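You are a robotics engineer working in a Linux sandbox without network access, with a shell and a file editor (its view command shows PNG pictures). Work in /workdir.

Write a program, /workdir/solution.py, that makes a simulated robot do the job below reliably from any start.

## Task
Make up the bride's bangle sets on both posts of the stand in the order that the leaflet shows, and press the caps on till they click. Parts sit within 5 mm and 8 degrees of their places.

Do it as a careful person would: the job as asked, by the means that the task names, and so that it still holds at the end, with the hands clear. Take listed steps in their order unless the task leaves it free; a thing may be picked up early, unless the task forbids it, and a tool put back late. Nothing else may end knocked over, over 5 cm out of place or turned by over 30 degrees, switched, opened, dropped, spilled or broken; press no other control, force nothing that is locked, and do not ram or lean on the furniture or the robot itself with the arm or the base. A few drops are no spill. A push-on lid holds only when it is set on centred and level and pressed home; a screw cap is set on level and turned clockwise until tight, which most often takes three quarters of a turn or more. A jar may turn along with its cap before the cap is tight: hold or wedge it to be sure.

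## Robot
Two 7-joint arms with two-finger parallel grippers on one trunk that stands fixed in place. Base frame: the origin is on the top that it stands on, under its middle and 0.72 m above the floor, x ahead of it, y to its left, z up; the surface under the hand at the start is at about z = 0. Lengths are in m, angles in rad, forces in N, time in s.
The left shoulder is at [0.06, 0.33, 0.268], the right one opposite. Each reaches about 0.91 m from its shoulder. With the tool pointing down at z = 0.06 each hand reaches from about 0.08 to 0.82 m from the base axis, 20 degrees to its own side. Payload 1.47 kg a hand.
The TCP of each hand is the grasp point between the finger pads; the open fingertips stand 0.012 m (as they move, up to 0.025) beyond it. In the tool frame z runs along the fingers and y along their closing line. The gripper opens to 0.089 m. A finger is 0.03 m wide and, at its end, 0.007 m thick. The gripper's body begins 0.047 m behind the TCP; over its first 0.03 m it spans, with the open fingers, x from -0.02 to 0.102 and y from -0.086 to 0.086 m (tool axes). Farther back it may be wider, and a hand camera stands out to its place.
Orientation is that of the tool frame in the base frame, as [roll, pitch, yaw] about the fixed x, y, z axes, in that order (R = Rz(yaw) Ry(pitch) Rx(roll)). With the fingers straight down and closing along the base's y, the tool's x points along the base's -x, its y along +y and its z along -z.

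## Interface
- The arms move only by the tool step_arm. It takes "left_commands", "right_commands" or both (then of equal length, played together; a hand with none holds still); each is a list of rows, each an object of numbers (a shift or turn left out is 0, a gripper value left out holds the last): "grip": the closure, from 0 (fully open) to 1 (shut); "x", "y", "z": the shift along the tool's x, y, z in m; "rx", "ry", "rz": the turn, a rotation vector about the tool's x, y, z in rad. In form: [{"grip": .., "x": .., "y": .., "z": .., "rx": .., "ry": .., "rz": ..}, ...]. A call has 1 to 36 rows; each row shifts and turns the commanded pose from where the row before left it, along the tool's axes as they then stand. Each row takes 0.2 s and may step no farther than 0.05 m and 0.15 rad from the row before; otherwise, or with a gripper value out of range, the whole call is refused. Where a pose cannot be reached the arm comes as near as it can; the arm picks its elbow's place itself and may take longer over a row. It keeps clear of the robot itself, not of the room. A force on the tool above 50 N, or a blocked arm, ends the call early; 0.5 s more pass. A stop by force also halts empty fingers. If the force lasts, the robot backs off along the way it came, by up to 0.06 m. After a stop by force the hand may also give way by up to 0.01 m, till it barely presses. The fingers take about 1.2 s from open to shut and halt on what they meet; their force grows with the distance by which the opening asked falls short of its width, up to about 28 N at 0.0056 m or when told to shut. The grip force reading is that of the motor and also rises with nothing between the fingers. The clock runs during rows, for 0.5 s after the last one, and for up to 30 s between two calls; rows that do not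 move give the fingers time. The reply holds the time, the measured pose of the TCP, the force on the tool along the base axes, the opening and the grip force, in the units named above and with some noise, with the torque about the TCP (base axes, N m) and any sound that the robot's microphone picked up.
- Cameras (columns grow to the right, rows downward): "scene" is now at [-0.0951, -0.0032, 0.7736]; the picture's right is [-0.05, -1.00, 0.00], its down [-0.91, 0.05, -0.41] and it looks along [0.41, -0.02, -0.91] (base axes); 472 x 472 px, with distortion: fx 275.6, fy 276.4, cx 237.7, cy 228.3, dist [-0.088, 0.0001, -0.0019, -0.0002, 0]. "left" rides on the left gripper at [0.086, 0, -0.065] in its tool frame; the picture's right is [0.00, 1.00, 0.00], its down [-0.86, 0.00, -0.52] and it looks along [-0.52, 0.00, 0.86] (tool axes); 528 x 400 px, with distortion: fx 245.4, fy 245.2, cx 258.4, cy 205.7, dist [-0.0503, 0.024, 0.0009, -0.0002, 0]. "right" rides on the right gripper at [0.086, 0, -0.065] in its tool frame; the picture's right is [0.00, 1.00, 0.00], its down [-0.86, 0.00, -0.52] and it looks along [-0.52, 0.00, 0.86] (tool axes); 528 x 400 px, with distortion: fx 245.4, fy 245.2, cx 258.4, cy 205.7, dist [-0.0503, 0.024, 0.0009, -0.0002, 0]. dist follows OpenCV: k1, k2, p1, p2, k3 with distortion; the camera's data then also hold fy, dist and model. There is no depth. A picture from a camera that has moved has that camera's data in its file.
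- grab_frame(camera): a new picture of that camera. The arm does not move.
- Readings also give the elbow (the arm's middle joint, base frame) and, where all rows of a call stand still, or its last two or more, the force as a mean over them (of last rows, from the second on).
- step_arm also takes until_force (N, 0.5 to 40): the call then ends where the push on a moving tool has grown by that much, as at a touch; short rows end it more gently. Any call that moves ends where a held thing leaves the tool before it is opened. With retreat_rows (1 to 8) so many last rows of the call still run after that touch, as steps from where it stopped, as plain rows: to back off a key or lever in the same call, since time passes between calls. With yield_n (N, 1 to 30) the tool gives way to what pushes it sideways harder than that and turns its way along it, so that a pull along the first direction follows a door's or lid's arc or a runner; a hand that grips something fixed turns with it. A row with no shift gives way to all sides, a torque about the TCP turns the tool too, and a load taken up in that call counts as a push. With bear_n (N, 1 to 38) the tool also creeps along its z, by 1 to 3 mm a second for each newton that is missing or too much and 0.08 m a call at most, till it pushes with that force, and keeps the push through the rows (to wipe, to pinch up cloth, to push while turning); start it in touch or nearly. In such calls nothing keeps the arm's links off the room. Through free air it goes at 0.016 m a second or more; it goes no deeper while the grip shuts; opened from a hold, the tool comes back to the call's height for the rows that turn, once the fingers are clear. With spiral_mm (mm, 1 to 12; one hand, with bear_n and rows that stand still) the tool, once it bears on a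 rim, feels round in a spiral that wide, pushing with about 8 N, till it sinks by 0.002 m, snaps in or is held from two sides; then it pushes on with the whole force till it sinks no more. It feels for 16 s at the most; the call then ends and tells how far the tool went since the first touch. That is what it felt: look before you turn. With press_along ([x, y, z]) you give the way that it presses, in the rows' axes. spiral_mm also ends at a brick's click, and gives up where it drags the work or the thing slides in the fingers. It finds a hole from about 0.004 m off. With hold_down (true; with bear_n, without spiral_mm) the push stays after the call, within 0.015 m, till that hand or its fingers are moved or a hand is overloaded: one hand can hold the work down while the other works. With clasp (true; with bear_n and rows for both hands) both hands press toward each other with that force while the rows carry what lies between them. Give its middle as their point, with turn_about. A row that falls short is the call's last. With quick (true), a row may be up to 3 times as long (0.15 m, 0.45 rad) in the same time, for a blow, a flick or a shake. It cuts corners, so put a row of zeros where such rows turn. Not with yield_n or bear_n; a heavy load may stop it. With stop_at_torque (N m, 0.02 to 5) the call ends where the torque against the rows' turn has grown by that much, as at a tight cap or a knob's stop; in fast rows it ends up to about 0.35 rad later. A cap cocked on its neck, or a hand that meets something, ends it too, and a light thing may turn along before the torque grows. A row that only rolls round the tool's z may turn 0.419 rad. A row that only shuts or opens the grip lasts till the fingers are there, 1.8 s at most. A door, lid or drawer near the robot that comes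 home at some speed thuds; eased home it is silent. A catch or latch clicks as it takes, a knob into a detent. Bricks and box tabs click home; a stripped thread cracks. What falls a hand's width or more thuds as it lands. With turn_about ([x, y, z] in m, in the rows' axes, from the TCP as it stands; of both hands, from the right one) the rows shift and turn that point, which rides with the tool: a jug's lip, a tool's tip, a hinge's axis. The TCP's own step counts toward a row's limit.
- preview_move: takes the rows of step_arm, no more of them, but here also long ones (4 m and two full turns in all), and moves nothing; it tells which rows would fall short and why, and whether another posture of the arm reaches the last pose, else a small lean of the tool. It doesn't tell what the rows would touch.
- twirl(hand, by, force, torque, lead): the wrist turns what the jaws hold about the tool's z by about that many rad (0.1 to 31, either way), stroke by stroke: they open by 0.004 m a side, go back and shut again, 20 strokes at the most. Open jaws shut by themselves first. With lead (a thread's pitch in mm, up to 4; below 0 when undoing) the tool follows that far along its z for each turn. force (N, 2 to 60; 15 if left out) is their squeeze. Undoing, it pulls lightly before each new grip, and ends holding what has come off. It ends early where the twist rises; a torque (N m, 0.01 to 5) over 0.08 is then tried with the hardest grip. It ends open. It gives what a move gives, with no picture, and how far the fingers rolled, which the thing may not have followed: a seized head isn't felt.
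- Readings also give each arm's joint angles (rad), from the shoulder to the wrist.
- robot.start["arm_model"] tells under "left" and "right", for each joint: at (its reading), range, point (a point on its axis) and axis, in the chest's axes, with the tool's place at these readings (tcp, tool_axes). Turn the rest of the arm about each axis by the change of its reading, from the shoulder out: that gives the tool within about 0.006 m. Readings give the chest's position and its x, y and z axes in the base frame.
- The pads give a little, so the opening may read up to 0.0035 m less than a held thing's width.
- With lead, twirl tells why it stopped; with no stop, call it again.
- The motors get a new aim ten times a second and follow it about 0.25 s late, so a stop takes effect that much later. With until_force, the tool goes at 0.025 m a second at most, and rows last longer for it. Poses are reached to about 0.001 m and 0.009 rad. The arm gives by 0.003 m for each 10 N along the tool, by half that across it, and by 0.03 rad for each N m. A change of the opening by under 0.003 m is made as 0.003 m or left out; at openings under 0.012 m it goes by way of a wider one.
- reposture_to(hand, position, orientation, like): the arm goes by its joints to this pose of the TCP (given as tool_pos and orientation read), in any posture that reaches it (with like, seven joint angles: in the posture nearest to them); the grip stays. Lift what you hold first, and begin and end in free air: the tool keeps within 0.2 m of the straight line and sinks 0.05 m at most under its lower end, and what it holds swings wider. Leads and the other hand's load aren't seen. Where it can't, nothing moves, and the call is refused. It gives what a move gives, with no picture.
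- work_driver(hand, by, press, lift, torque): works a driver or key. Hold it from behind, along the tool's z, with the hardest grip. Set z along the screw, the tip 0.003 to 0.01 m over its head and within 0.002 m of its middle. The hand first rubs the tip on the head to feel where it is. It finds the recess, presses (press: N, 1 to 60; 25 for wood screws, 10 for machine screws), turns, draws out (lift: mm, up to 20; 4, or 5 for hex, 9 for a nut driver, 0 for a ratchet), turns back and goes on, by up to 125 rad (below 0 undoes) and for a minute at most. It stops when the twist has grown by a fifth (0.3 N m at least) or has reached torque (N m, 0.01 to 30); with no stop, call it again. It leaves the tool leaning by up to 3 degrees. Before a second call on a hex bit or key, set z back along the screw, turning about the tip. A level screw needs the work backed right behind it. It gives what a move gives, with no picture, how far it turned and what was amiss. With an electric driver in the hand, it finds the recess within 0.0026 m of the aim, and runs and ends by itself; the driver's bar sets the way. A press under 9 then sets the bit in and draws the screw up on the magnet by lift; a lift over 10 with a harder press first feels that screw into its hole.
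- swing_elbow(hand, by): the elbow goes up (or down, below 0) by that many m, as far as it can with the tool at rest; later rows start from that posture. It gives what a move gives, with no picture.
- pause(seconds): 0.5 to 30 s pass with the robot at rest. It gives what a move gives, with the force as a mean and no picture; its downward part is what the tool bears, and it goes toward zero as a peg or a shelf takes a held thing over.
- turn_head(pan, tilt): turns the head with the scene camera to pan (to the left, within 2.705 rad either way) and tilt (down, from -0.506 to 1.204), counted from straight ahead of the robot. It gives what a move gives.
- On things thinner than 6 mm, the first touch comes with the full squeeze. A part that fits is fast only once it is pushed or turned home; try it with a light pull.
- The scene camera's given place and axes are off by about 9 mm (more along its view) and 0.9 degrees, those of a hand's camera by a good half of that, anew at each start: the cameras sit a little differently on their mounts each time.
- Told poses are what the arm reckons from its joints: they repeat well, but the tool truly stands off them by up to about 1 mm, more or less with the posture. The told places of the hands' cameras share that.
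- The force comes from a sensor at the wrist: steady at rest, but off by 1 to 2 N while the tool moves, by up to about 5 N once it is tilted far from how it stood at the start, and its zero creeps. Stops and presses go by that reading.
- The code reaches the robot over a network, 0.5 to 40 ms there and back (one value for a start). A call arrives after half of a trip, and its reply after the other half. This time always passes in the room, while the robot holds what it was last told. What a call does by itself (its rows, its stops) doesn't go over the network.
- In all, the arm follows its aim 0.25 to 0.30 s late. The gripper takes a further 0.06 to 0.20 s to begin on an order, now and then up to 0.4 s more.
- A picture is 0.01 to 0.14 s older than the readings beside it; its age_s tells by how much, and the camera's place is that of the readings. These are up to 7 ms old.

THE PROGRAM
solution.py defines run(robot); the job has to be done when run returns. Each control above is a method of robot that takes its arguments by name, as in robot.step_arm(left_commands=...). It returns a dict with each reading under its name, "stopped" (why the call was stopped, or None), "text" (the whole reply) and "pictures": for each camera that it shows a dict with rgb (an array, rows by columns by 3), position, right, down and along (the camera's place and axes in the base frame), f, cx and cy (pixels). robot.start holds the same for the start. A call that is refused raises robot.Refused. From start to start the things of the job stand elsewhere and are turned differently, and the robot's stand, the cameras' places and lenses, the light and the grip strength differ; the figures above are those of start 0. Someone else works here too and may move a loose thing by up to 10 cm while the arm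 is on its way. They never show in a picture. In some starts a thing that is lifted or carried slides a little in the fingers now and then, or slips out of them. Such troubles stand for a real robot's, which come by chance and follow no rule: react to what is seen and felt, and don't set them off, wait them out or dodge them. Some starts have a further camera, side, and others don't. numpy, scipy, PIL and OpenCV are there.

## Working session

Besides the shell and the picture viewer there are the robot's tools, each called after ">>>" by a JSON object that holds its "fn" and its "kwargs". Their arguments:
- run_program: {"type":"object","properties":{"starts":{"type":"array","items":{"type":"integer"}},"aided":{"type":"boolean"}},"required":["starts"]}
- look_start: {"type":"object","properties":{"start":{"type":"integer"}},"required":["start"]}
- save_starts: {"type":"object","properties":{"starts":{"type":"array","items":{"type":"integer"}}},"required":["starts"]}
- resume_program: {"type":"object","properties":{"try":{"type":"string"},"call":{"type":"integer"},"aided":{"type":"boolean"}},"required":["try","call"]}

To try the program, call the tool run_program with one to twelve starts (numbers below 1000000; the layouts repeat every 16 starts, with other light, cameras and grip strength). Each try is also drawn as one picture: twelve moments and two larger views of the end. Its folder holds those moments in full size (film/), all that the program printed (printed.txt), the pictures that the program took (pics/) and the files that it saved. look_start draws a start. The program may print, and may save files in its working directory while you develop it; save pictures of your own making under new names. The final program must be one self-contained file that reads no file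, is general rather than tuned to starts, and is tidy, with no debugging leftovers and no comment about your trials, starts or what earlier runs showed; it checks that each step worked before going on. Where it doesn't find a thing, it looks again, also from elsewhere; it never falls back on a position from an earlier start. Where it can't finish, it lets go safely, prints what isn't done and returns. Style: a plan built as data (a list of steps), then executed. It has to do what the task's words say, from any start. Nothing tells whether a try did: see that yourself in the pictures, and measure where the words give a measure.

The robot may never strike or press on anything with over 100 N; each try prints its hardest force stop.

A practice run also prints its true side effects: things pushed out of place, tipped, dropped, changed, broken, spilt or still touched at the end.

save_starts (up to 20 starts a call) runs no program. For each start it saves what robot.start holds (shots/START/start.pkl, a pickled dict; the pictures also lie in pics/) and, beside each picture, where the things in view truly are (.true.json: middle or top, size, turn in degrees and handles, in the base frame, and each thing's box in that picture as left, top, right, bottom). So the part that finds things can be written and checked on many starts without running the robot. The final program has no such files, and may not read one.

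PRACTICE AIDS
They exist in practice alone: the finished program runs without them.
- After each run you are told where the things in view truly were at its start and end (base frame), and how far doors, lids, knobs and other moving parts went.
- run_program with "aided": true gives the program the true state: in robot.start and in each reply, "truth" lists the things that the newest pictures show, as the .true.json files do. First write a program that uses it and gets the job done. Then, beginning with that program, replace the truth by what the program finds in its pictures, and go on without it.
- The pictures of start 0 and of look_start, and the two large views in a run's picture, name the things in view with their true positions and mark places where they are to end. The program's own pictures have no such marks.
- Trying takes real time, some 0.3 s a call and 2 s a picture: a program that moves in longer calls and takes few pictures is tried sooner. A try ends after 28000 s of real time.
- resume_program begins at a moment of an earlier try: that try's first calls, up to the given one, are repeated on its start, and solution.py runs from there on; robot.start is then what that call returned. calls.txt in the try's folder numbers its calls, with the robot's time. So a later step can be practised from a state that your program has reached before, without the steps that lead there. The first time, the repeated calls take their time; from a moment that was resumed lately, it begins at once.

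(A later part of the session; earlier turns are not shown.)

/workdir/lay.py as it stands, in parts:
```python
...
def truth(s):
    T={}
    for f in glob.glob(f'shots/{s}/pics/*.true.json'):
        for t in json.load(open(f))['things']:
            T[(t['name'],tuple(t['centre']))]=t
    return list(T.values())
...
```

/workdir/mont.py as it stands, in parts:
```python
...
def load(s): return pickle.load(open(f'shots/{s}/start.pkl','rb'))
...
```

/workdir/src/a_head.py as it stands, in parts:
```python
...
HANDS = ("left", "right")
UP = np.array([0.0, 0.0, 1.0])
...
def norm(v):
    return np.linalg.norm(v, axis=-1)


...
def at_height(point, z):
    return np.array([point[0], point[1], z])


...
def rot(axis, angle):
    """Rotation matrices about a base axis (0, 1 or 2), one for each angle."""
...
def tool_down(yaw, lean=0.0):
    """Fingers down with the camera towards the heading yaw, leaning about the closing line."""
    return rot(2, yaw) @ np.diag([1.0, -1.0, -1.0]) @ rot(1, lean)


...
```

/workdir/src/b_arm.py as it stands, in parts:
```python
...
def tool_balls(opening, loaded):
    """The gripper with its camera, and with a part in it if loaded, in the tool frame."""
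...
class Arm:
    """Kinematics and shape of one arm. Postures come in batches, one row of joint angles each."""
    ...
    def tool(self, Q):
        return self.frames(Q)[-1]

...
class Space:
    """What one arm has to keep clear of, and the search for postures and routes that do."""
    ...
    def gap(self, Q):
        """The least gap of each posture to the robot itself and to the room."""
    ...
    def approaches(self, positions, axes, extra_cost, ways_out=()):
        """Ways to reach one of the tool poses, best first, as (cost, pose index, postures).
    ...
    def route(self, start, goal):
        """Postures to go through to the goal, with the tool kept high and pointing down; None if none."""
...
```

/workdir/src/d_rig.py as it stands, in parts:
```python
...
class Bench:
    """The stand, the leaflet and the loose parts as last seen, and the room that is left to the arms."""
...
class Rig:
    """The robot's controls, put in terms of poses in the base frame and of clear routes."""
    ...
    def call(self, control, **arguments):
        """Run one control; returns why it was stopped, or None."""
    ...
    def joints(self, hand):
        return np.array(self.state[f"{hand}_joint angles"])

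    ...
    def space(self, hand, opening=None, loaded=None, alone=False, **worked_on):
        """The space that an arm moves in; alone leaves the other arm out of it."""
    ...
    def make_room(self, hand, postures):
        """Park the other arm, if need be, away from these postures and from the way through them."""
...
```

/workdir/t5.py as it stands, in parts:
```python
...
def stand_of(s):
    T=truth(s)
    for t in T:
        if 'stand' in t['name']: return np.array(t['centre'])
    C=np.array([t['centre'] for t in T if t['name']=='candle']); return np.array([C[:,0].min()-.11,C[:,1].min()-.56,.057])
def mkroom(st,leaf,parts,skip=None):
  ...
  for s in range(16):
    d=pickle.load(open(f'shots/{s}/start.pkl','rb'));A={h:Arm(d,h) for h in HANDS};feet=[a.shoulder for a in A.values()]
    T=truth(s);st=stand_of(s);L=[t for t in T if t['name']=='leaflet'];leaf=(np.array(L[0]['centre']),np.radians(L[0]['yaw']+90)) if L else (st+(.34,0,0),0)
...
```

>>> {"fn": "run_program", "kwargs": {"starts": [18,23,25,30,31], "aided": true}}

```text
start 18: the program ran to its end; ended at 400 s after 274 calls; force stops 0; side effects: none; picture: runs/007_start18/film.png
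truly, at the start (base frame, m): kara bangle middle [0.247, 0.255, 0.008], turned -152.0 degrees; kara bangle middle [0.405, -0.006, 0.008], turned -113.0 degrees; lac bangle middle [0.341, -0.373, 0.006], turned 68.0 degrees; lac bangle middle [0.137, -0.002, 0.006], turned 118.0 degrees; lac bangle middle [0.238, 0.405, 0.006], turned 133.0 degrees; pearl bangle middle [0.14, -0.129, 0.006], turned 131.0 degrees; pearl bangle middle [0.429, 0.102, 0.006], turned 28.0 degrees; lac bangle middle [0.211, -0.324, 0.006], turned -64.0 degrees; lac bangle middle [0.049, 0.108, 0.006], turned -99.0 degrees; kara bangle middle [0.428, 0.206, 0.008], turned -156.0 degrees; kara bangle middle [0.331, -0.27, 0.008], turned 162.0 degrees; post cap middle [0.287, 0.152, 0.013], turned 170.0 degrees; post cap middle [0.414, -0.169, 0.013], turned 152.0 degrees; leaflet middle [0.612, -0.01, 0.133], turned -91.0 degrees; candle ferrule middle [0.29, 0.615, 0.017], turned -180.0 degrees; candle ferrule middle [0.215, 0.615, 0.017], turned -180.0 degrees
truly, at the end (base frame, m): kara bangle middle [0.275, -0.073, 0.028], turned 151.0 degrees; kara bangle middle [0.278, 0.044, 0.028], turned -82.0 degrees; lac bangle middle [0.275, -0.073, 0.042], turned 134.0 degrees; lac bangle middle [0.278, 0.043, 0.042], turned 104.0 degrees; lac bangle middle [0.276, -0.074, 0.054], turned 27.0 degrees; pearl bangle middle [0.275, -0.074, 0.066], turned 130.0 degrees; pearl bangle middle [0.278, 0.042, 0.066], turned 13.0 degrees; lac bangle middle [0.279, 0.044, 0.054], turned -82.0 degrees; lac bangle middle [0.276, -0.074, 0.078], turned -115.0 degrees; kara bangle middle [0.276, -0.074, 0.092], turned -143.0 degrees; kara bangle middle [0.331, -0.27, 0.008], turned 162.0 degrees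; post cap middle [0.276, -0.073, 0.116], turned 169.0 degrees; post cap middle [0.278, 0.043, 0.116], turned -125.0 degrees; bridal bangle stand middle [0.277, -0.015, 0.057], turned -91.0 degrees; leaflet middle [0.612, -0.01, 0.133], turned -91.0 degrees; candle middle [0.385, 0.545, 0.039], turned -180.0 degrees

start 23: the program ran to its end; ended at 383 s after 271 calls; force stops 0; side effects: none; picture: runs/007_start23/film.png
truly, at the start (base frame, m): kara bangle middle [0.13, -0.632, 0.008], turned -48.0 degrees; kara bangle middle [0.265, -0.862, 0.008], turned -53.0 degrees; lac bangle middle [0.213, -0.983, 0.006], turned -49.0 degrees; lac bangle middle [0.206, -0.278, 0.006], turned -48.0 degrees; lac bangle middle [0.436, -0.84, 0.006], turned 55.0 degrees; lac bangle middle [0.275, -0.391, 0.006], turned 108.0 degrees; pearl bangle middle [0.41, -0.658, 0.006], turned -48.0 degrees; pearl bangle middle [0.447, -0.337, 0.006], turned -3.0 degrees; lac bangle middle [0.485, -0.991, 0.006], turned 134.0 degrees; lac bangle middle [0.318, -0.142, 0.006], turned 175.0 degrees; kara bangle middle [0.386, -0.486, 0.008], turned -168.0 degrees; kara bangle middle [0.043, -0.951, 0.008], turned -160.0 degrees; post cap middle [0.499, -0.246, 0.013], turned -50.0 degrees; post cap middle [0.135, -0.806, 0.013], turned 172.0 degrees; candle middle [0.385, -0.055, 0.039], turned -180.0 degrees; candle middle [0.385, 0.005, 0.039], turned -180.0 degrees
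truly, at the end (base frame, m): kara bangle middle [0.274, -0.672, 0.028], turned -25.0 degrees; kara bangle middle [0.275, -0.556, 0.028], turned -25.0 degrees; lac bangle middle [0.275, -0.672, 0.042], turned -54.0 degrees; lac bangle middle [0.274, -0.557, 0.042], turned -121.0 degrees; lac bangle middle [0.274, -0.673, 0.054], turned 9.0 degrees; lac bangle middle [0.274, -0.556, 0.054], turned 32.0 degrees; pearl bangle middle [0.274, -0.674, 0.066], turned -41.0 degrees; pearl bangle middle [0.274, -0.557, 0.066], turned -68.0 degrees; lac bangle middle [0.275, -0.674, 0.078], turned 150.0 degrees; lac bangle middle [0.276, -0.556, 0.078], turned -155.0 degrees; kara bangle middle [0.273, -0.674, 0.092], turned 160.0 degrees; kara bangle middle [0.275, -0.555, 0.092], turned -116.0 degrees; post cap middle [0.275, -0.673, 0.116], turned -109.0 degrees; post cap middle [0.275, -0.557, 0.116], turned -165.0 degrees; bridal bangle stand middle [0.275, -0.615, 0.057], turned -90.0 degrees; leaflet middle [0.613, -0.606, 0.133], turned -94.0 degrees

start 25: the program ran to its end; ended at 362 s after 264 calls; force stops 0; side effects: bridal cap b is still touched; picture: runs/007_start25/film.png
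truly, at the start (base frame, m): kara bangle middle [0.229, -0.317, 0.008], turned -50.0 degrees; kara bangle middle [0.171, -0.577, 0.008], turned 97.0 degrees; lac bangle middle [0.109, -0.846, 0.006], turned 32.0 degrees; lac bangle middle [0.34, -0.113, 0.006], turned 24.0 degrees; lac bangle middle [0.251, -0.677, 0.006], turned 168.0 degrees; lac bangle middle [0.106, -0.225, 0.006], turned 48.0 degrees; pearl bangle middle [0.06, -0.629, 0.006], turned 133.0 degrees; pearl bangle middle [0.355, -0.212, 0.006], turned 159.0 degrees; lac bangle middle [0.264, -0.956, 0.006], turned 166.0 degrees; lac bangle middle [0.141, -0.069, 0.006], turned 96.0 degrees; kara bangle middle [0.385, -0.402, 0.008], turned -80.0 degrees; kara bangle middle [0.41, -0.644, 0.008], turned -56.0 degrees; post cap middle [0.156, -0.457, 0.013], turned -42.0 degrees; post cap middle [0.342, -0.773, 0.013], turned 101.0 degrees; candle middle [0.445, 0.045, 0.039], turned -180.0 degrees; candle middle [0.385, 0.045, 0.039], turned -180.0 degrees
truly, at the end (base frame, m): kara bangle middle [0.276, -0.575, 0.028], turned -90.0 degrees; kara bangle middle [0.275, -0.457, 0.028], turned 159.0 degrees; lac bangle middle [0.274, -0.575, 0.042], turned 62.0 degrees; lac bangle middle [0.275, -0.457, 0.042], turned -19.0 degrees; lac bangle middle [0.275, -0.575, 0.054], turned -164.0 degrees; lac bangle middle [0.275, -0.457, 0.054], turned -29.0 degrees; pearl bangle middle [0.276, -0.575, 0.066], turned -167.0 degrees; pearl bangle middle [0.274, -0.457, 0.066], turned 98.0 degrees; lac bangle middle [0.274, -0.573, 0.078], turned -165.0 degrees; lac bangle middle [0.276, -0.459, 0.078], turned 82.0 degrees; post cap middle [0.156, -0.47, 0.013], turned -37.0 degrees; post cap middle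 [0.628, -0.69, 0.177], turned -139.0 degrees; leaflet middle [0.654, -0.572, 0.133], turned -90.0 degrees; leaflet middle [0.604, 0.325, 0.133], turned -90.0 degrees; henna night plate middle [0.305, 0.325, 0.011], turned -90.0 degrees; bridal bangle stand middle [0.275, -0.516, 0.057], turned -90.0 degrees

start 30: the program ran to its end; ended at 386 s after 273 calls; force stops 0; side effects: bridal bangleb is still touched; picture: runs/007_start30/film.png
truly, at the start (base frame, m): kara bangle middle [0.094, 0.499, 0.008], turned -178.0 degrees; kara bangle middle [0.231, -0.283, 0.008], turned -28.0 degrees; lac bangle middle [0.471, -0.182, 0.006], turned -161.0 degrees; lac bangle middle [0.148, 0.203, 0.006], turned 111.0 degrees; lac bangle middle [0.425, -0.303, 0.006], turned 173.0 degrees; lac bangle middle [0.388, 0.364, 0.006], turned -175.0 degrees; pearl bangle middle [0.131, 0.114, 0.006], turned 179.0 degrees; pearl bangle middle [0.184, 0.345, 0.006], turned -170.0 degrees; lac bangle middle [0.418, -0.017, 0.006], turned 139.0 degrees; lac bangle middle [0.226, 0.44, 0.006], turned -94.0 degrees; kara bangle middle [0.402, 0.181, 0.008], turned -111.0 degrees; post cap middle [0.1, 0.005, 0.013], turned -29.0 degrees; post cap middle [0.216, -0.144, 0.013], turned 62.0 degrees; leaflet middle [0.614, 0.1, 0.133], turned -85.0 degrees; bridal bangle stand middle [0.275, 0.085, 0.057], turned -90.0 degrees; candle middle [0.385, 0.645, 0.039], turned 180.0 degrees
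truly, at the end (base frame, m): kara bangle middle [0.275, 0.025, 0.028], turned -163.0 degrees; kara bangle middle [0.275, 0.143, 0.028], turned 32.0 degrees; lac bangle middle [0.274, 0.027, 0.042], turned -96.0 degrees; lac bangle middle [0.276, 0.141, 0.042], turned 95.0 degrees; lac bangle middle [0.275, 0.026, 0.054], turned -141.0 degrees; lac bangle middle [0.279, 0.146, 0.094], turned 106.0 degrees; pearl bangle middle [0.276, 0.026, 0.066], turned 165.0 degrees; pearl bangle middle [0.391, -0.191, 0.359], turned -163.0 degrees; lac bangle middle [0.418, -0.017, 0.006], turned 139.0 degrees; lac bangle middle [0.213, 0.092, 0.025], turned 55.0 degrees; kara bangle middle [0.275, 0.025, 0.08], turned -110.0 degrees; kara bangle middle [0.183, 0.086, 0.008], turned -105.0 degrees; post cap middle [0.275, 0.026, 0.116], turned -17.0 degrees; post cap middle [0.275, 0.138, 0.127], turned 103.0 degrees; bridal bangle stand middle [0.275, 0.084, 0.057], turned -90.0 degrees; leaflet middle [0.614, 0.1, 0.133], turned -85.0 degrees

start 31: the program ran to its end; ended at 315 s after 223 calls; force stops 0; side effects: bridal bangleb is still touched; picture: runs/007_start31/film.png
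truly, at the start (base frame, m): kara bangle middle [0.282, -0.28, 0.008], turned 143.0 degrees; kara bangle middle [0.232, -0.756, 0.008], turned -108.0 degrees; lac bangle middle [0.388, -0.552, 0.006], turned -172.0 degrees; lac bangle middle [0.319, -0.159, 0.006], turned -141.0 degrees; lac bangle middle [0.373, -0.441, 0.006], turned -67.0 degrees; lac bangle middle [0.055, -0.105, 0.006], turned 135.0 degrees; pearl bangle middle [0.353, -0.674, 0.006], turned 160.0 degrees; pearl bangle middle [0.219, -0.136, 0.006], turned -87.0 degrees; lac bangle middle [0.122, -0.828, 0.006], turned -92.0 degrees; lac bangle middle [0.232, 0.005, 0.006], turned -74.0 degrees; kara bangle middle [0.04, -0.44, 0.008], turned 80.0 degrees; kara bangle middle [0.417, -0.843, 0.008], turned -161.0 degrees; post cap middle [0.067, -0.214, 0.013], turned 116.0 degrees; post cap middle [0.101, -0.612, 0.013], turned -8.0 degrees; candle middle [0.395, 0.095, 0.039], turned -180.0 degrees; candle middle [0.335, 0.095, 0.039], turned -180.0 degrees
truly, at the end (base frame, m):
```

```bash
cd /workdir; for d in runs/007*; do echo $d; grep -h 'TROUBLE\|MOVED\|cost.*lean -\?0.[24]\|parts\|thread.*True' $d/log.txt | cut -c1-330; done
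```

```text
runs/007_start18
14 parts ['left', 'right']
 red 0 [0.238 0.405 0.   ] right cost 1.8 lean 0.2 t 152.8
 thread foot z 0.0797 True [ 0.1 -1.   0.1]
TROUBLE reposture_to was refused: it found no way there; nothing moved [] 0.0777 [-0.667  0.23   0.785  1.897  2.958 -1.087  0.192] [-0.3691 -0.8414 -0.417   2.8553  2.7973 -1.1077 -2.8535]
TROUBLE the right arm took another posture [] 0.0737 [ 0.972  0.042  0.112  2.18  -0.009  0.925  0.311] [ 1.1395  0.725   0.0111  1.1863 -0.0077  1.2302  0.1033]
runs/007_start23
14 parts ['right']
 thread foot z 0.0954 True [-0.2  0.9 -1.1]
 thread foot z 0.0818 True [-0.2  0.1 -0.4]
 red 1 [ 0.206 -0.278  0.   ] right cost 3.4 lean -0.2 t 112.5
 thread foot z 0.0832 True [-0.2 -0.7 -0.8]
 red 0 [ 0.485 -0.991  0.   ] right cost 3.3 lean 0.4 t 233.0
runs/007_start25
14 parts ['right']
 gold 0 [ 0.229 -0.317  0.   ] right cost 3.1 lean -0.2 t 40.5
 thread foot z 0.0846 True [ 0.  -0.1 -0.8]
 red 1 [ 0.106 -0.225  0.   ] right cost 4.7 lean -0.4 t 163.5
 thread foot z 0.0957 True [-0.1 -0.1 -0.2]
TROUBLE reposture_to was refused: it found no way there; nothing moved [] 0.022 [ 0.386 -0.894 -0.733  2.728  2.552 -1.222  0.094] [-0.9457 -0.7419  0.0753  2.8046  0.0576  1.0782 -0.1319]
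TROUBLE reposture_to was refused: it found no way there; nothing moved ['thud'] 0.022 [-0.979  0.255  0.749  1.85   1.422 -0.499  0.754] [-0.4713 -0.9257  0.2103  2.8828  0.1814  1.1798  1.1574]
runs/007_start30
14 parts ['left', 'right']
 gold 0 [0.094 0.499 0.   ] left cost 3.0 lean 0.2 t 51.3
 thread foot z 0.0872 True [0.9 0.1 1.3]
 thread foot z 0.1068 True [-0.3 -0.7 -0.3]
 pearl 1 [0.184 0.345 0.   ] right cost 1.9 lean -0.2 t 230.4
TROUBLE the arm fell short [] 0.0615 [1.272 1.302 0.171 0.286 0.01  1.649 1.066] [ 1.2368  1.1571  0.2195  0.4433 -0.0309  1.6474  1.0773]
TROUBLE reposture_to was refused: it found no way there; nothing moved [] 0.0739 [-0.061 -0.4   -0.258  1.981 -0.099  1.545  0.105] [ 0.587   0.1663  0.1912  2.032  -0.0387  0.9466 -0.2491]
 red 1 [0.226 0.44  0.   ] left cost 2.1 lean -0.2 t 250.7
 thread foot z 0.1103 True [-0.2 -0.2 -0.7]
 thread foot z 0.1191 True [-0.4  0.8  1.6]
 cap 0 [0.1   0.005 0.   ] left cost 3.2 lean -0.2 t 322.6
runs/007_start31
14 parts ['right']
TROUBLE reposture_to was refused: it found no way there; nothing moved [] 0.0619 [-0.056 -0.351 -0.365  2.478  0.785  0.035  0.126] [ 1.5228 -0.9874 -0.9772  2.6661  2.338  -1.291   0.0698]
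MOVED [0.03  0.035 0.   ]
TROUBLE reposture_to was refused: it found no way there; nothing moved [] 0.0616 [ 0.918 -0.696 -0.398  2.546  1.178 -0.147 -0.04 ] [ 1.5232 -0.9938 -0.9788  2.6685  2.3336 -1.2947  0.0723]
TROUBLE no clear route for the right arm ['thud'] 0.0775 [-0.681 -0.737 -0.188  2.838 -0.147  1.035  0.295] [-2.7082  1.5008 -2.2275  2.815   0.9219  1.7001  2.0016]
 thread foot z 0.0637 True [0.  0.  0.5]
TROUBLE reposture_to was refused: it found no way there; nothing moved ['thud'] 0.0619 [ 0.979 -0.852 -0.316  2.637  1.204 -0.084 -0.035] [ 1.5243 -1.0013 -0.9783  2.6697  2.3307 -1.301   0.0752]
TROUBLE no clear route for the right arm ['thud', 'thud'] 0.0781 [ 1.869 -1.536 -1.724  2.983  0.08  -0.976 -0.257] [-0.8694  1.0188 -1.2508  1.3039 -2.1904 -1.4504 -0.2108]
 thread foot z 0.0963 True [-0.2 -0.2 -0.1]
 gold 0 [ 0.04 -0.44  0.  ] right cost 3.4 lean -0.2 t 230.3
 thread foot z 0.0802 True [ 0.   0.  -0.3]
TROUBLE reposture_to was refused: it found no way there; nothing moved ['thud', 'thud'] 0.06 [-0.222 -0.133 -0.443  1.792  1.025  0.312 -0.061] [ 1.5231 -0.9974 -0.9749  2.6685  2.3353 -1.2993  0.0738]
 cap 0 [ 0.067 -0.214  0.   ] right cost 4.6 lean -0.4 t 276.5
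TROUBLE no clear route for the right arm ['thud', 'thud'] 0.06 [-0.246  0.335 -0.565  2.218  2.539  0.84  -1.557] [ 2.7066 -1.3904 -1.0468  2.6568 -0.6793  1.8557  1.0431]
```

```bash
cd /workdir; cat > exp/e6.py <<'E'
np.set_printoptions(precision=2,suppress=True,linewidth=200)
def run(robot):
    bench=Bench(); rig=Rig(robot,bench); h='right'; m=np.array([.225,-.465,0]);bench.middle=m; bench.posts=np.array([m-(0,.06,0),m+(0,.06,0)]);bench.leaflet=(np.array([.47,-.45,0]),0.)
    arm=rig.arms[h]
    def edge(b,depth=0):
        a=rig.joints(h); (p,),(R,)=arm.tool(b[None]); Q=np.linspace(a,b,20); P,RR=arm.tool(Q)
        info='gap %.3f dev %.3f sink %.3f tilt %.2f'%(rig.space(h).gap(Q).min(),norm(P-np.linspace(P[0],P[-1],20)).max(),min(P[0,2],P[-1,2])-P[:,2].min(),RR[:,2,2].max())
        try:
            s=rig.call('reposture_to',hand=h,position=p.tolist(),like=b.tolist(),orientation=Rotation.from_matrix(R).as_euler('xyz').tolist()); print(' '*depth,'ok',b,p,info,'dq %.2f'%np.abs(rig.joints(h)-b).max(),s or '');return True
        except Trouble as e:
            print(' '*depth,'REFUSED',b,p,info)
            return depth<3 and edge((a+b)/2,depth+1) and edge(b,depth+1)
    G=[[1.5228,-.9874,-.9772,2.6661,2.338,-1.291,.0698],[-.88,-.714,.014,2.834,.007,1.023,-.084],[.386,-.894,-.733,2.728,2.552,-1.222,.094],[-.9457,-.7419,.0753,2.8046,.0576,1.0782,-.1319],[1.5228,-.9874,-.9772,2.6661,2.338,-1.291,.0698],[.532,-.478,.045,2.691,.031,.927,-.23],[1.5228,-.9874,-.9772,2.6661,2.338,-1.291,.0698]]
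    for g in np.array(G):
        rig.make_room(h,g[None]); r=rig.space(h).route(rig.joints(h),g); print('goal')
        for q in r or []:
            if not edge(q): break
E
cat src/a_head.py src/b_arm.py src/d_rig.py exp/e6.py > solution.py; cat > t6.py <<'E'
from t5 import *
import t5
t5.wrist_flips=lambda a,b:(a[...,5]<0.15)*100
yaw,lean=[a.ravel() for a in np.meshgrid(np.arange(24)*np.pi/12,(0,-.2,.2,-.4,.4,-.6,.6))];R=tool_down(yaw,lean)
for s in (2,9,10,14,15):
    d=pickle.load(open(f'shots/{s}/start.pkl','rb'));A={h:Arm(d,h) for h in HANDS};feet=[a.shoulder for a in A.values()]
    T=truth(s);st=stand_of(s);leaf=(st+(.34,0,0),0)
    parts=[(t['name'],np.array(t['centre'])) for t in T if t['name'].endswith(('bangle','cap'))]
    oth=lambda h:(np.array([feet[h=='left']]),np.array([.05]))
    def show(r,sp):
        return [(float(l),[('%.1f'%x[0],'%.3f'%sp.gap(x[2]).min()) for x in r if lean[x[1]]==l and x[0]<99][:1]) for l in np.unique(lean) if [x for x in r if lean[x[1]]==l and x[0]<99]]
    for n,c in parts:
        if min(norm((c-f)[:2]) for f in feet)>.175: continue
        for h in HANDS:
            sp=Space(A[h],np.array(d[h+'_joint angles']),feet,tool_balls(.05 if 'cap' in n else .078,False),mkroom(st,leaf,[p for _,p in parts if p is not c]),oth(h))
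            P=at_height(c,.013 if 'cap' in n else .004)-R[:,:,2]*(.025 if 'cap' in n else .02)
            r=sp.approaches(P,R,lean*0,[-R[:,:,2]*.14]); print(s,n[:4],c[:2],h,str(show(r,sp)).replace("'",''))
    if s in(9,15):
      for off in (.07,.045,0):
        h='right';sp=Space(A[h],np.array(d[h+'_joint angles']),feet,tool_balls(.062,True),mkroom(st,leaf,[],1),oth(h))
        r=sp.approaches(at_height(st+(0,.06,0),.052)-R[:,:,2]*.022,R,lean*0,[np.tile(UP*.085,(len(R),1)),-rot(2,yaw)[:,:,0]*(off+1e-4)]); print(s,'post',off,str(show(r,sp)).replace("'",''))
E
python3 t6.py
```

```text
2 lac  [ 0.1  -0.43] left []
2 lac  [ 0.1  -0.43] right [(-0.6, [(2.6, 0.011)]), (-0.4, [(3.0, 0.014)]), (0.4, [(5.3, 0.008)]), (0.6, [(3.4, 0.011)])]
2 lac  [ 0.21 -0.32] left [(-0.6, [(0.8, 0.030)]), (-0.4, [(0.5, 0.033)]), (-0.2, [(0.3, 0.036)]), (0.0, [(0.3, 0.035)]), (0.2, [(0.4, 0.032)]), (0.4, [(0.4, 0.036)]), (0.6, [(0.6, 0.033)])]
2 lac  [ 0.21 -0.32] right [(-0.6, [(0.5, 0.034)]), (-0.4, [(1.3, 0.021)]), (0.4, [(1.0, 0.038)]), (0.6, [(0.8, 0.028)])]
9 kara [ 0.23 -0.32] left [(-0.6, [(0.7, 0.042)]), (-0.4, [(0.5, 0.033)]), (-0.2, [(0.3, 0.035)]), (0.0, [(0.2, 0.044)]), (0.2, [(0.2, 0.053)]), (0.4, [(0.2, 0.045)]), (0.6, [(0.3, 0.049)])]
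9 kara [ 0.23 -0.32] right [(-0.6, [(0.4, 0.042)]), (-0.4, [(0.3, 0.033)]), (-0.2, [(1.5, 0.039)]), (0.2, [(1.8, 0.028)]), (0.4, [(0.8, 0.040)]), (0.6, [(0.8, 0.049)])]
9 lac  [ 0.11 -0.23] left [(-0.6, [(0.7, 0.033)]), (-0.4, [(0.7, 0.030)]), (-0.2, [(0.7, 0.039)]), (0.0, [(4.1, 0.007)]), (0.2, [(3.3, 0.008)]), (0.4, [(2.2, 0.013)]), (0.6, [(0.8, 0.024)])]
9 lac  [ 0.11 -0.23] right [(-0.6, [(0.4, 0.033)]), (-0.4, [(1.8, 0.030)]), (0.6, [(1.7, 0.024)])]
9 post [ 0.16 -0.46] left []
9 post [ 0.16 -0.46] right [(-0.6, [(0.7, 0.035)]), (-0.4, [(1.2, 0.022)]), (-0.2, [(3.3, 0.016)]), (0.4, [(1.4, 0.031)]), (0.6, [(1.0, 0.035)])]
9 post 0.07 [(-0.6, [(3.6, 0.006)]), (-0.4, [(3.1, 0.008)]), (-0.2, [(2.4, 0.011)]), (0.0, [(2.4, 0.014)]), (0.2, [(2.7, 0.011)]), (0.4, [(3.3, 0.008)]), (0.6, [(4.0, 0.006)])]
9 post 0.045 [(-0.6, [(3.6, 0.006)]), (-0.4, [(3.1, 0.008)]), (-0.2, [(2.5, 0.011)]), (0.0, [(2.4, 0.014)]), (0.2, [(2.7, 0.011)]), (0.4, [(3.3, 0.008)]), (0.6, [(4.0, 0.006)])]
9 post 0 [(-0.6, [(3.6, 0.006)]), (-0.4, [(3.1, 0.008)]), (-0.2, [(2.5, 0.011)]), (0.0, [(2.4, 0.014)]), (0.2, [(2.7, 0.011)]), (0.4, [(3.3, 0.008)]), (0.6, [(4.0, 0.006)])]
10 lac  [0.08 0.5 ] left [(-0.6, [(0.8, 0.034)]), (-0.4, [(1.1, 0.025)]), (-0.2, [(1.9, 0.034)]), (0.2, [(1.9, 0.038)]), (0.4, [(0.7, 0.032)]), (0.6, [(1.0, 0.034)])]
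10 lac  [0.08 0.5 ] right []
10 post [ 0.06 -0.2 ] left [(-0.6, [(1.6, 0.021)]), (-0.4, [(0.5, 0.034)]), (-0.2, [(0.6, 0.031)]), (0.0, [(1.8, 0.019)]), (0.2, [(0.8, 0.027)]), (0.4, [(0.6, 0.032)]), (0.6, [(0.9, 0.031)])]
10 post [ 0.06 -0.2 ] right [(-0.6, [(0.7, 0.030)]), (-0.4, [(1.4, 0.019)]), (0.4, [(3.0, 0.013)]), (0.6, [(0.8, 0.040)])]
14 kara [0.09 0.5 ] left [(-0.6, [(1.4, 0.019)]), (-0.4, [(1.2, 0.023)]), (-0.2, [(1.7, 0.032)]), (0.2, [(1.7, 0.034)]), (0.4, [(0.8, 0.030)]), (0.6, [(0.8, 0.032)])]
14 kara [0.09 0.5 ] right []
14 lac  [0.15 0.2 ] left [(-0.6, [(5.3, 0.005)]), (-0.4, [(2.7, 0.011)]), (-0.2, [(2.3, 0.025)]), (0.4, [(1.7, 0.028)]), (0.6, [(1.2, 0.026)])]
14 lac  [0.15 0.2 ] right [(-0.6, [(4.9, 0.005)]), (-0.4, [(1.5, 0.018)]), (-0.2, [(0.6, 0.028)]), (0.0, [(0.7, 0.025)]), (0.2, [(0.5, 0.028)]), (0.4, [(0.5, 0.028)]), (0.6, [(2.2, 0.021)])]
14 pear [0.18 0.34] left [(-0.6, [(1.2, 0.021)]), (-0.4, [(1.6, 0.026)]), (0.4, [(2.5, 0.023)]), (0.6, [(1.5, 0.028)])]
14 pear [0.18 0.34] right [(-0.6, [(1.3, 0.021)]), (-0.4, [(1.4, 0.021)]), (-0.2, [(0.8, 0.026)]), (0.0, [(2.0, 0.017)]), (0.2, [(1.5, 0.017)]), (0.4, [(1.0, 0.021)]), (0.6, [(1.0, 0.021)])]
15 kara [ 0.04 -0.44] left []
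15 kara [ 0.04 -0.44] right [(-0.6, [(0.3, 0.044)]), (-0.4, [(1.3, 0.037)]), (0.6, [(1.6, 0.023)])]
15 post [ 0.07 -0.21] left [(-0.6, [(1.2, 0.025)]), (-0.4, [(0.8, 0.032)]), (-0.2, [(0.5, 0.033)]), (0.0, [(3.4, 0.009)]), (0.2, [(1.9, 0.016)]), (0.4, [(1.1, 0.020)]), (0.6, [(0.7, 0.027)])]
15 post [ 0.07 -0.21] right [(-0.6, [(0.8, 0.025)]), (-0.4, [(1.6, 0.030)]), (0.4, [(4.5, 0.009)]), (0.6, [(1.3, 0.029)])]
15 post 0.07 [(-0.6, [(3.7, 0.006)]), (-0.4, [(3.1, 0.008)]), (-0.2, [(3.1, 0.011)]), (0.2, [(3.4, 0.011)]), (0.4, [(3.4, 0.008)]), (0.6, [(4.0, 0.006)])]
15 post 0.045 [(-0.6, [(3.7, 0.006)]), (-0.4, [(3.1, 0.008)]), (-0.2, [(3.1, 0.011)]), (0.2, [(3.4, 0.011)]), (0.4, [(3.4, 0.008)]), (0.6, [(4.0, 0.006)])]
15 post 0 [(-0.6, [(3.7, 0.006)]), (-0.4, [(3.1, 0.008)]), (-0.2, [(3.1, 0.011)]), (0.2, [(3.4, 0.011)]), (0.4, [(3.4, 0.008)]), (0.6, [(4.0, 0.006)])]
```

>>> {"fn": "run_program", "kwargs": {"starts": [15], "aided": true}}

```text
start 15: the program ran to its end; ended at 37 s after 16 calls; force stops 0; side effects: none; picture: runs/008_start15/film.png
truly, at the start (base frame, m): kara bangle middle [0.281, -0.28, 0.008], turned 143.0 degrees; kara bangle middle [0.232, -0.756, 0.008], turned -108.0 degrees; lac bangle middle [0.388, -0.552, 0.006], turned -172.0 degrees; lac bangle middle [0.319, -0.159, 0.006], turned -141.0 degrees; lac bangle middle [0.373, -0.441, 0.006], turned -67.0 degrees; lac bangle middle [0.055, -0.105, 0.006], turned 135.0 degrees; pearl bangle middle [0.352, -0.674, 0.006], turned 160.0 degrees; pearl bangle middle [0.219, -0.136, 0.006], turned -87.0 degrees; lac bangle middle [0.122, -0.828, 0.006], turned -92.0 degrees; lac bangle middle [0.232, 0.005, 0.006], turned -74.0 degrees; kara bangle middle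 [0.04, -0.441, 0.008], turned 80.0 degrees; kara bangle middle [0.417, -0.844, 0.008], turned -161.0 degrees; post cap middle [0.067, -0.214, 0.013], turned 116.0 degrees; post cap middle [0.1, -0.612, 0.013], turned -8.0 degrees; candle middle [0.395, 0.095, 0.039], turned 180.0 degrees; candle middle [0.335, 0.095, 0.039], turned 180.0 degrees
truly, at the end (base frame, m): kara bangle middle [0.281, -0.28, 0.008], turned 143.0 degrees; lac bangle middle [0.388, -0.552, 0.006], turned -172.0 degrees; lac bangle middle [0.319, -0.159, 0.006], turned -141.0 degrees; lac bangle middle [0.373, -0.441, 0.006], turned -67.0 degrees; lac bangle middle [0.055, -0.105, 0.006], turned 135.0 degrees; pearl bangle middle [0.352, -0.674, 0.006], turned 160.0 degrees; pearl bangle middle [0.219, -0.136, 0.006], turned -87.0 degrees; lac bangle middle [0.122, -0.828, 0.006], turned -92.0 degrees; lac bangle middle [0.232, 0.005, 0.006], turned -74.0 degrees; kara bangle middle [0.417, -0.844, 0.008], turned -161.0 degrees; post cap middle [0.067, -0.214, 0.013], turned 116.0 degrees; post cap middle [0.1, -0.612, 0.013], turned -8.0 degrees; bridal bangle stand middle [0.225, -0.465, 0.057], turned -90.0 degrees; leaflet middle [0.56, -0.399, 0.133], turned -95.0 degrees; henna night plate middle [0.255, 0.375, 0.011], turned -90.0 degrees; candle middle [0.335, 0.155, 0.039], turned 180.0 degrees
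goal
 ok [-0.24 -0.54 -0.39  2.41  0.76  0.29  1.06] [ 0.46 -0.63  0.42] gap 0.077 dev 0.072 sink 0.000 tilt -0.46 dq 0.01 
 ok [ 0.6  -0.72 -0.74  2.49  1.34 -0.38  0.57] [ 0.49 -0.56  0.37] gap 0.077 dev 0.038 sink 0.000 tilt -0.29 dq 0.03 
 ok [ 1.52 -0.99 -0.98  2.67  2.34 -1.29  0.07] [ 0.26 -0.34  0.16] gap 0.056 dev 0.063 sink 0.000 tilt -0.37 dq 0.03 
goal
 ok [ 0.24 -0.78 -0.48  2.63  1.01 -0.01 -0.18] [ 0.49 -0.5   0.41] gap 0.054 dev 0.086 sink 0.000 tilt -0.30 dq 0.02 
 ok [-0.88 -0.71  0.01  2.83  0.01  1.02 -0.08] [ 0.23 -0.53  0.16] gap 0.044 dev 0.068 sink 0.000 tilt -0.31 dq 0.02 
goal
 ok [-0.24 -0.76 -0.4   2.66  1.19 -0.08 -0.14] [ 0.37 -0.66  0.39] gap 0.045 dev 0.089 sink 0.000 tilt -0.34 dq 0.04 
 ok [ 0.39 -0.89 -0.73  2.73  2.55 -1.22  0.09] [ 0.16 -0.46  0.18] gap 0.035 dev 0.082 sink 0.001 tilt -0.34 dq 0.03 
goal
 ok [-0.34 -0.75 -0.32  2.65  1.13  0.04 -0.19] [ 0.38 -0.65  0.4 ] gap 0.036 dev 0.092 sink 0.000 tilt -0.33 dq 0.02 
 ok [-0.95 -0.74  0.08  2.8   0.06  1.08 -0.13] [ 0.23 -0.52  0.18] gap 0.058 dev 0.077 sink 0.000 tilt -0.34 dq 0.04 
goal
 ok [ 0.33 -0.82 -0.51  2.61  1.1  -0.09 -0.17] [ 0.49 -0.49  0.42] gap 0.058 dev 0.082 sink 0.000 tilt -0.26 dq 0.02 
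 ok [ 1.52 -0.99 -0.98  2.67  2.34 -1.29  0.07] [ 0.26 -0.34  0.16] gap 0.055 dev 0.082 sink 0.000 tilt -0.26 dq 0.03 
goal
 ok [ 0.97 -0.65 -0.46  2.56  1.02 -0.06 -0.26] [ 0.51 -0.17  0.41] gap 0.055 dev 0.104 sink 0.000 tilt -0.33 dq 0.02 
 ok [ 0.53 -0.48  0.04  2.69  0.03  0.93 -0.23] [ 0.32 -0.16  0.16] gap 0.077 dev 0.085 sink 0.000 tilt -0.35 dq 0.01 
goal
 ok [ 1.02 -0.69 -0.5   2.56  1.1  -0.16 -0.23] [ 0.52 -0.19  0.41] gap 0.082 dev 0.101 sink 0.000 tilt -0.31 dq 0.10 
 ok [ 1.52 -0.99 -0.98  2.67  2.34 -1.29  0.07] [ 0.26 -0.34  0.16] gap 0.057 dev 0.098 sink 0.000 tilt -0.31 dq 0.03
```

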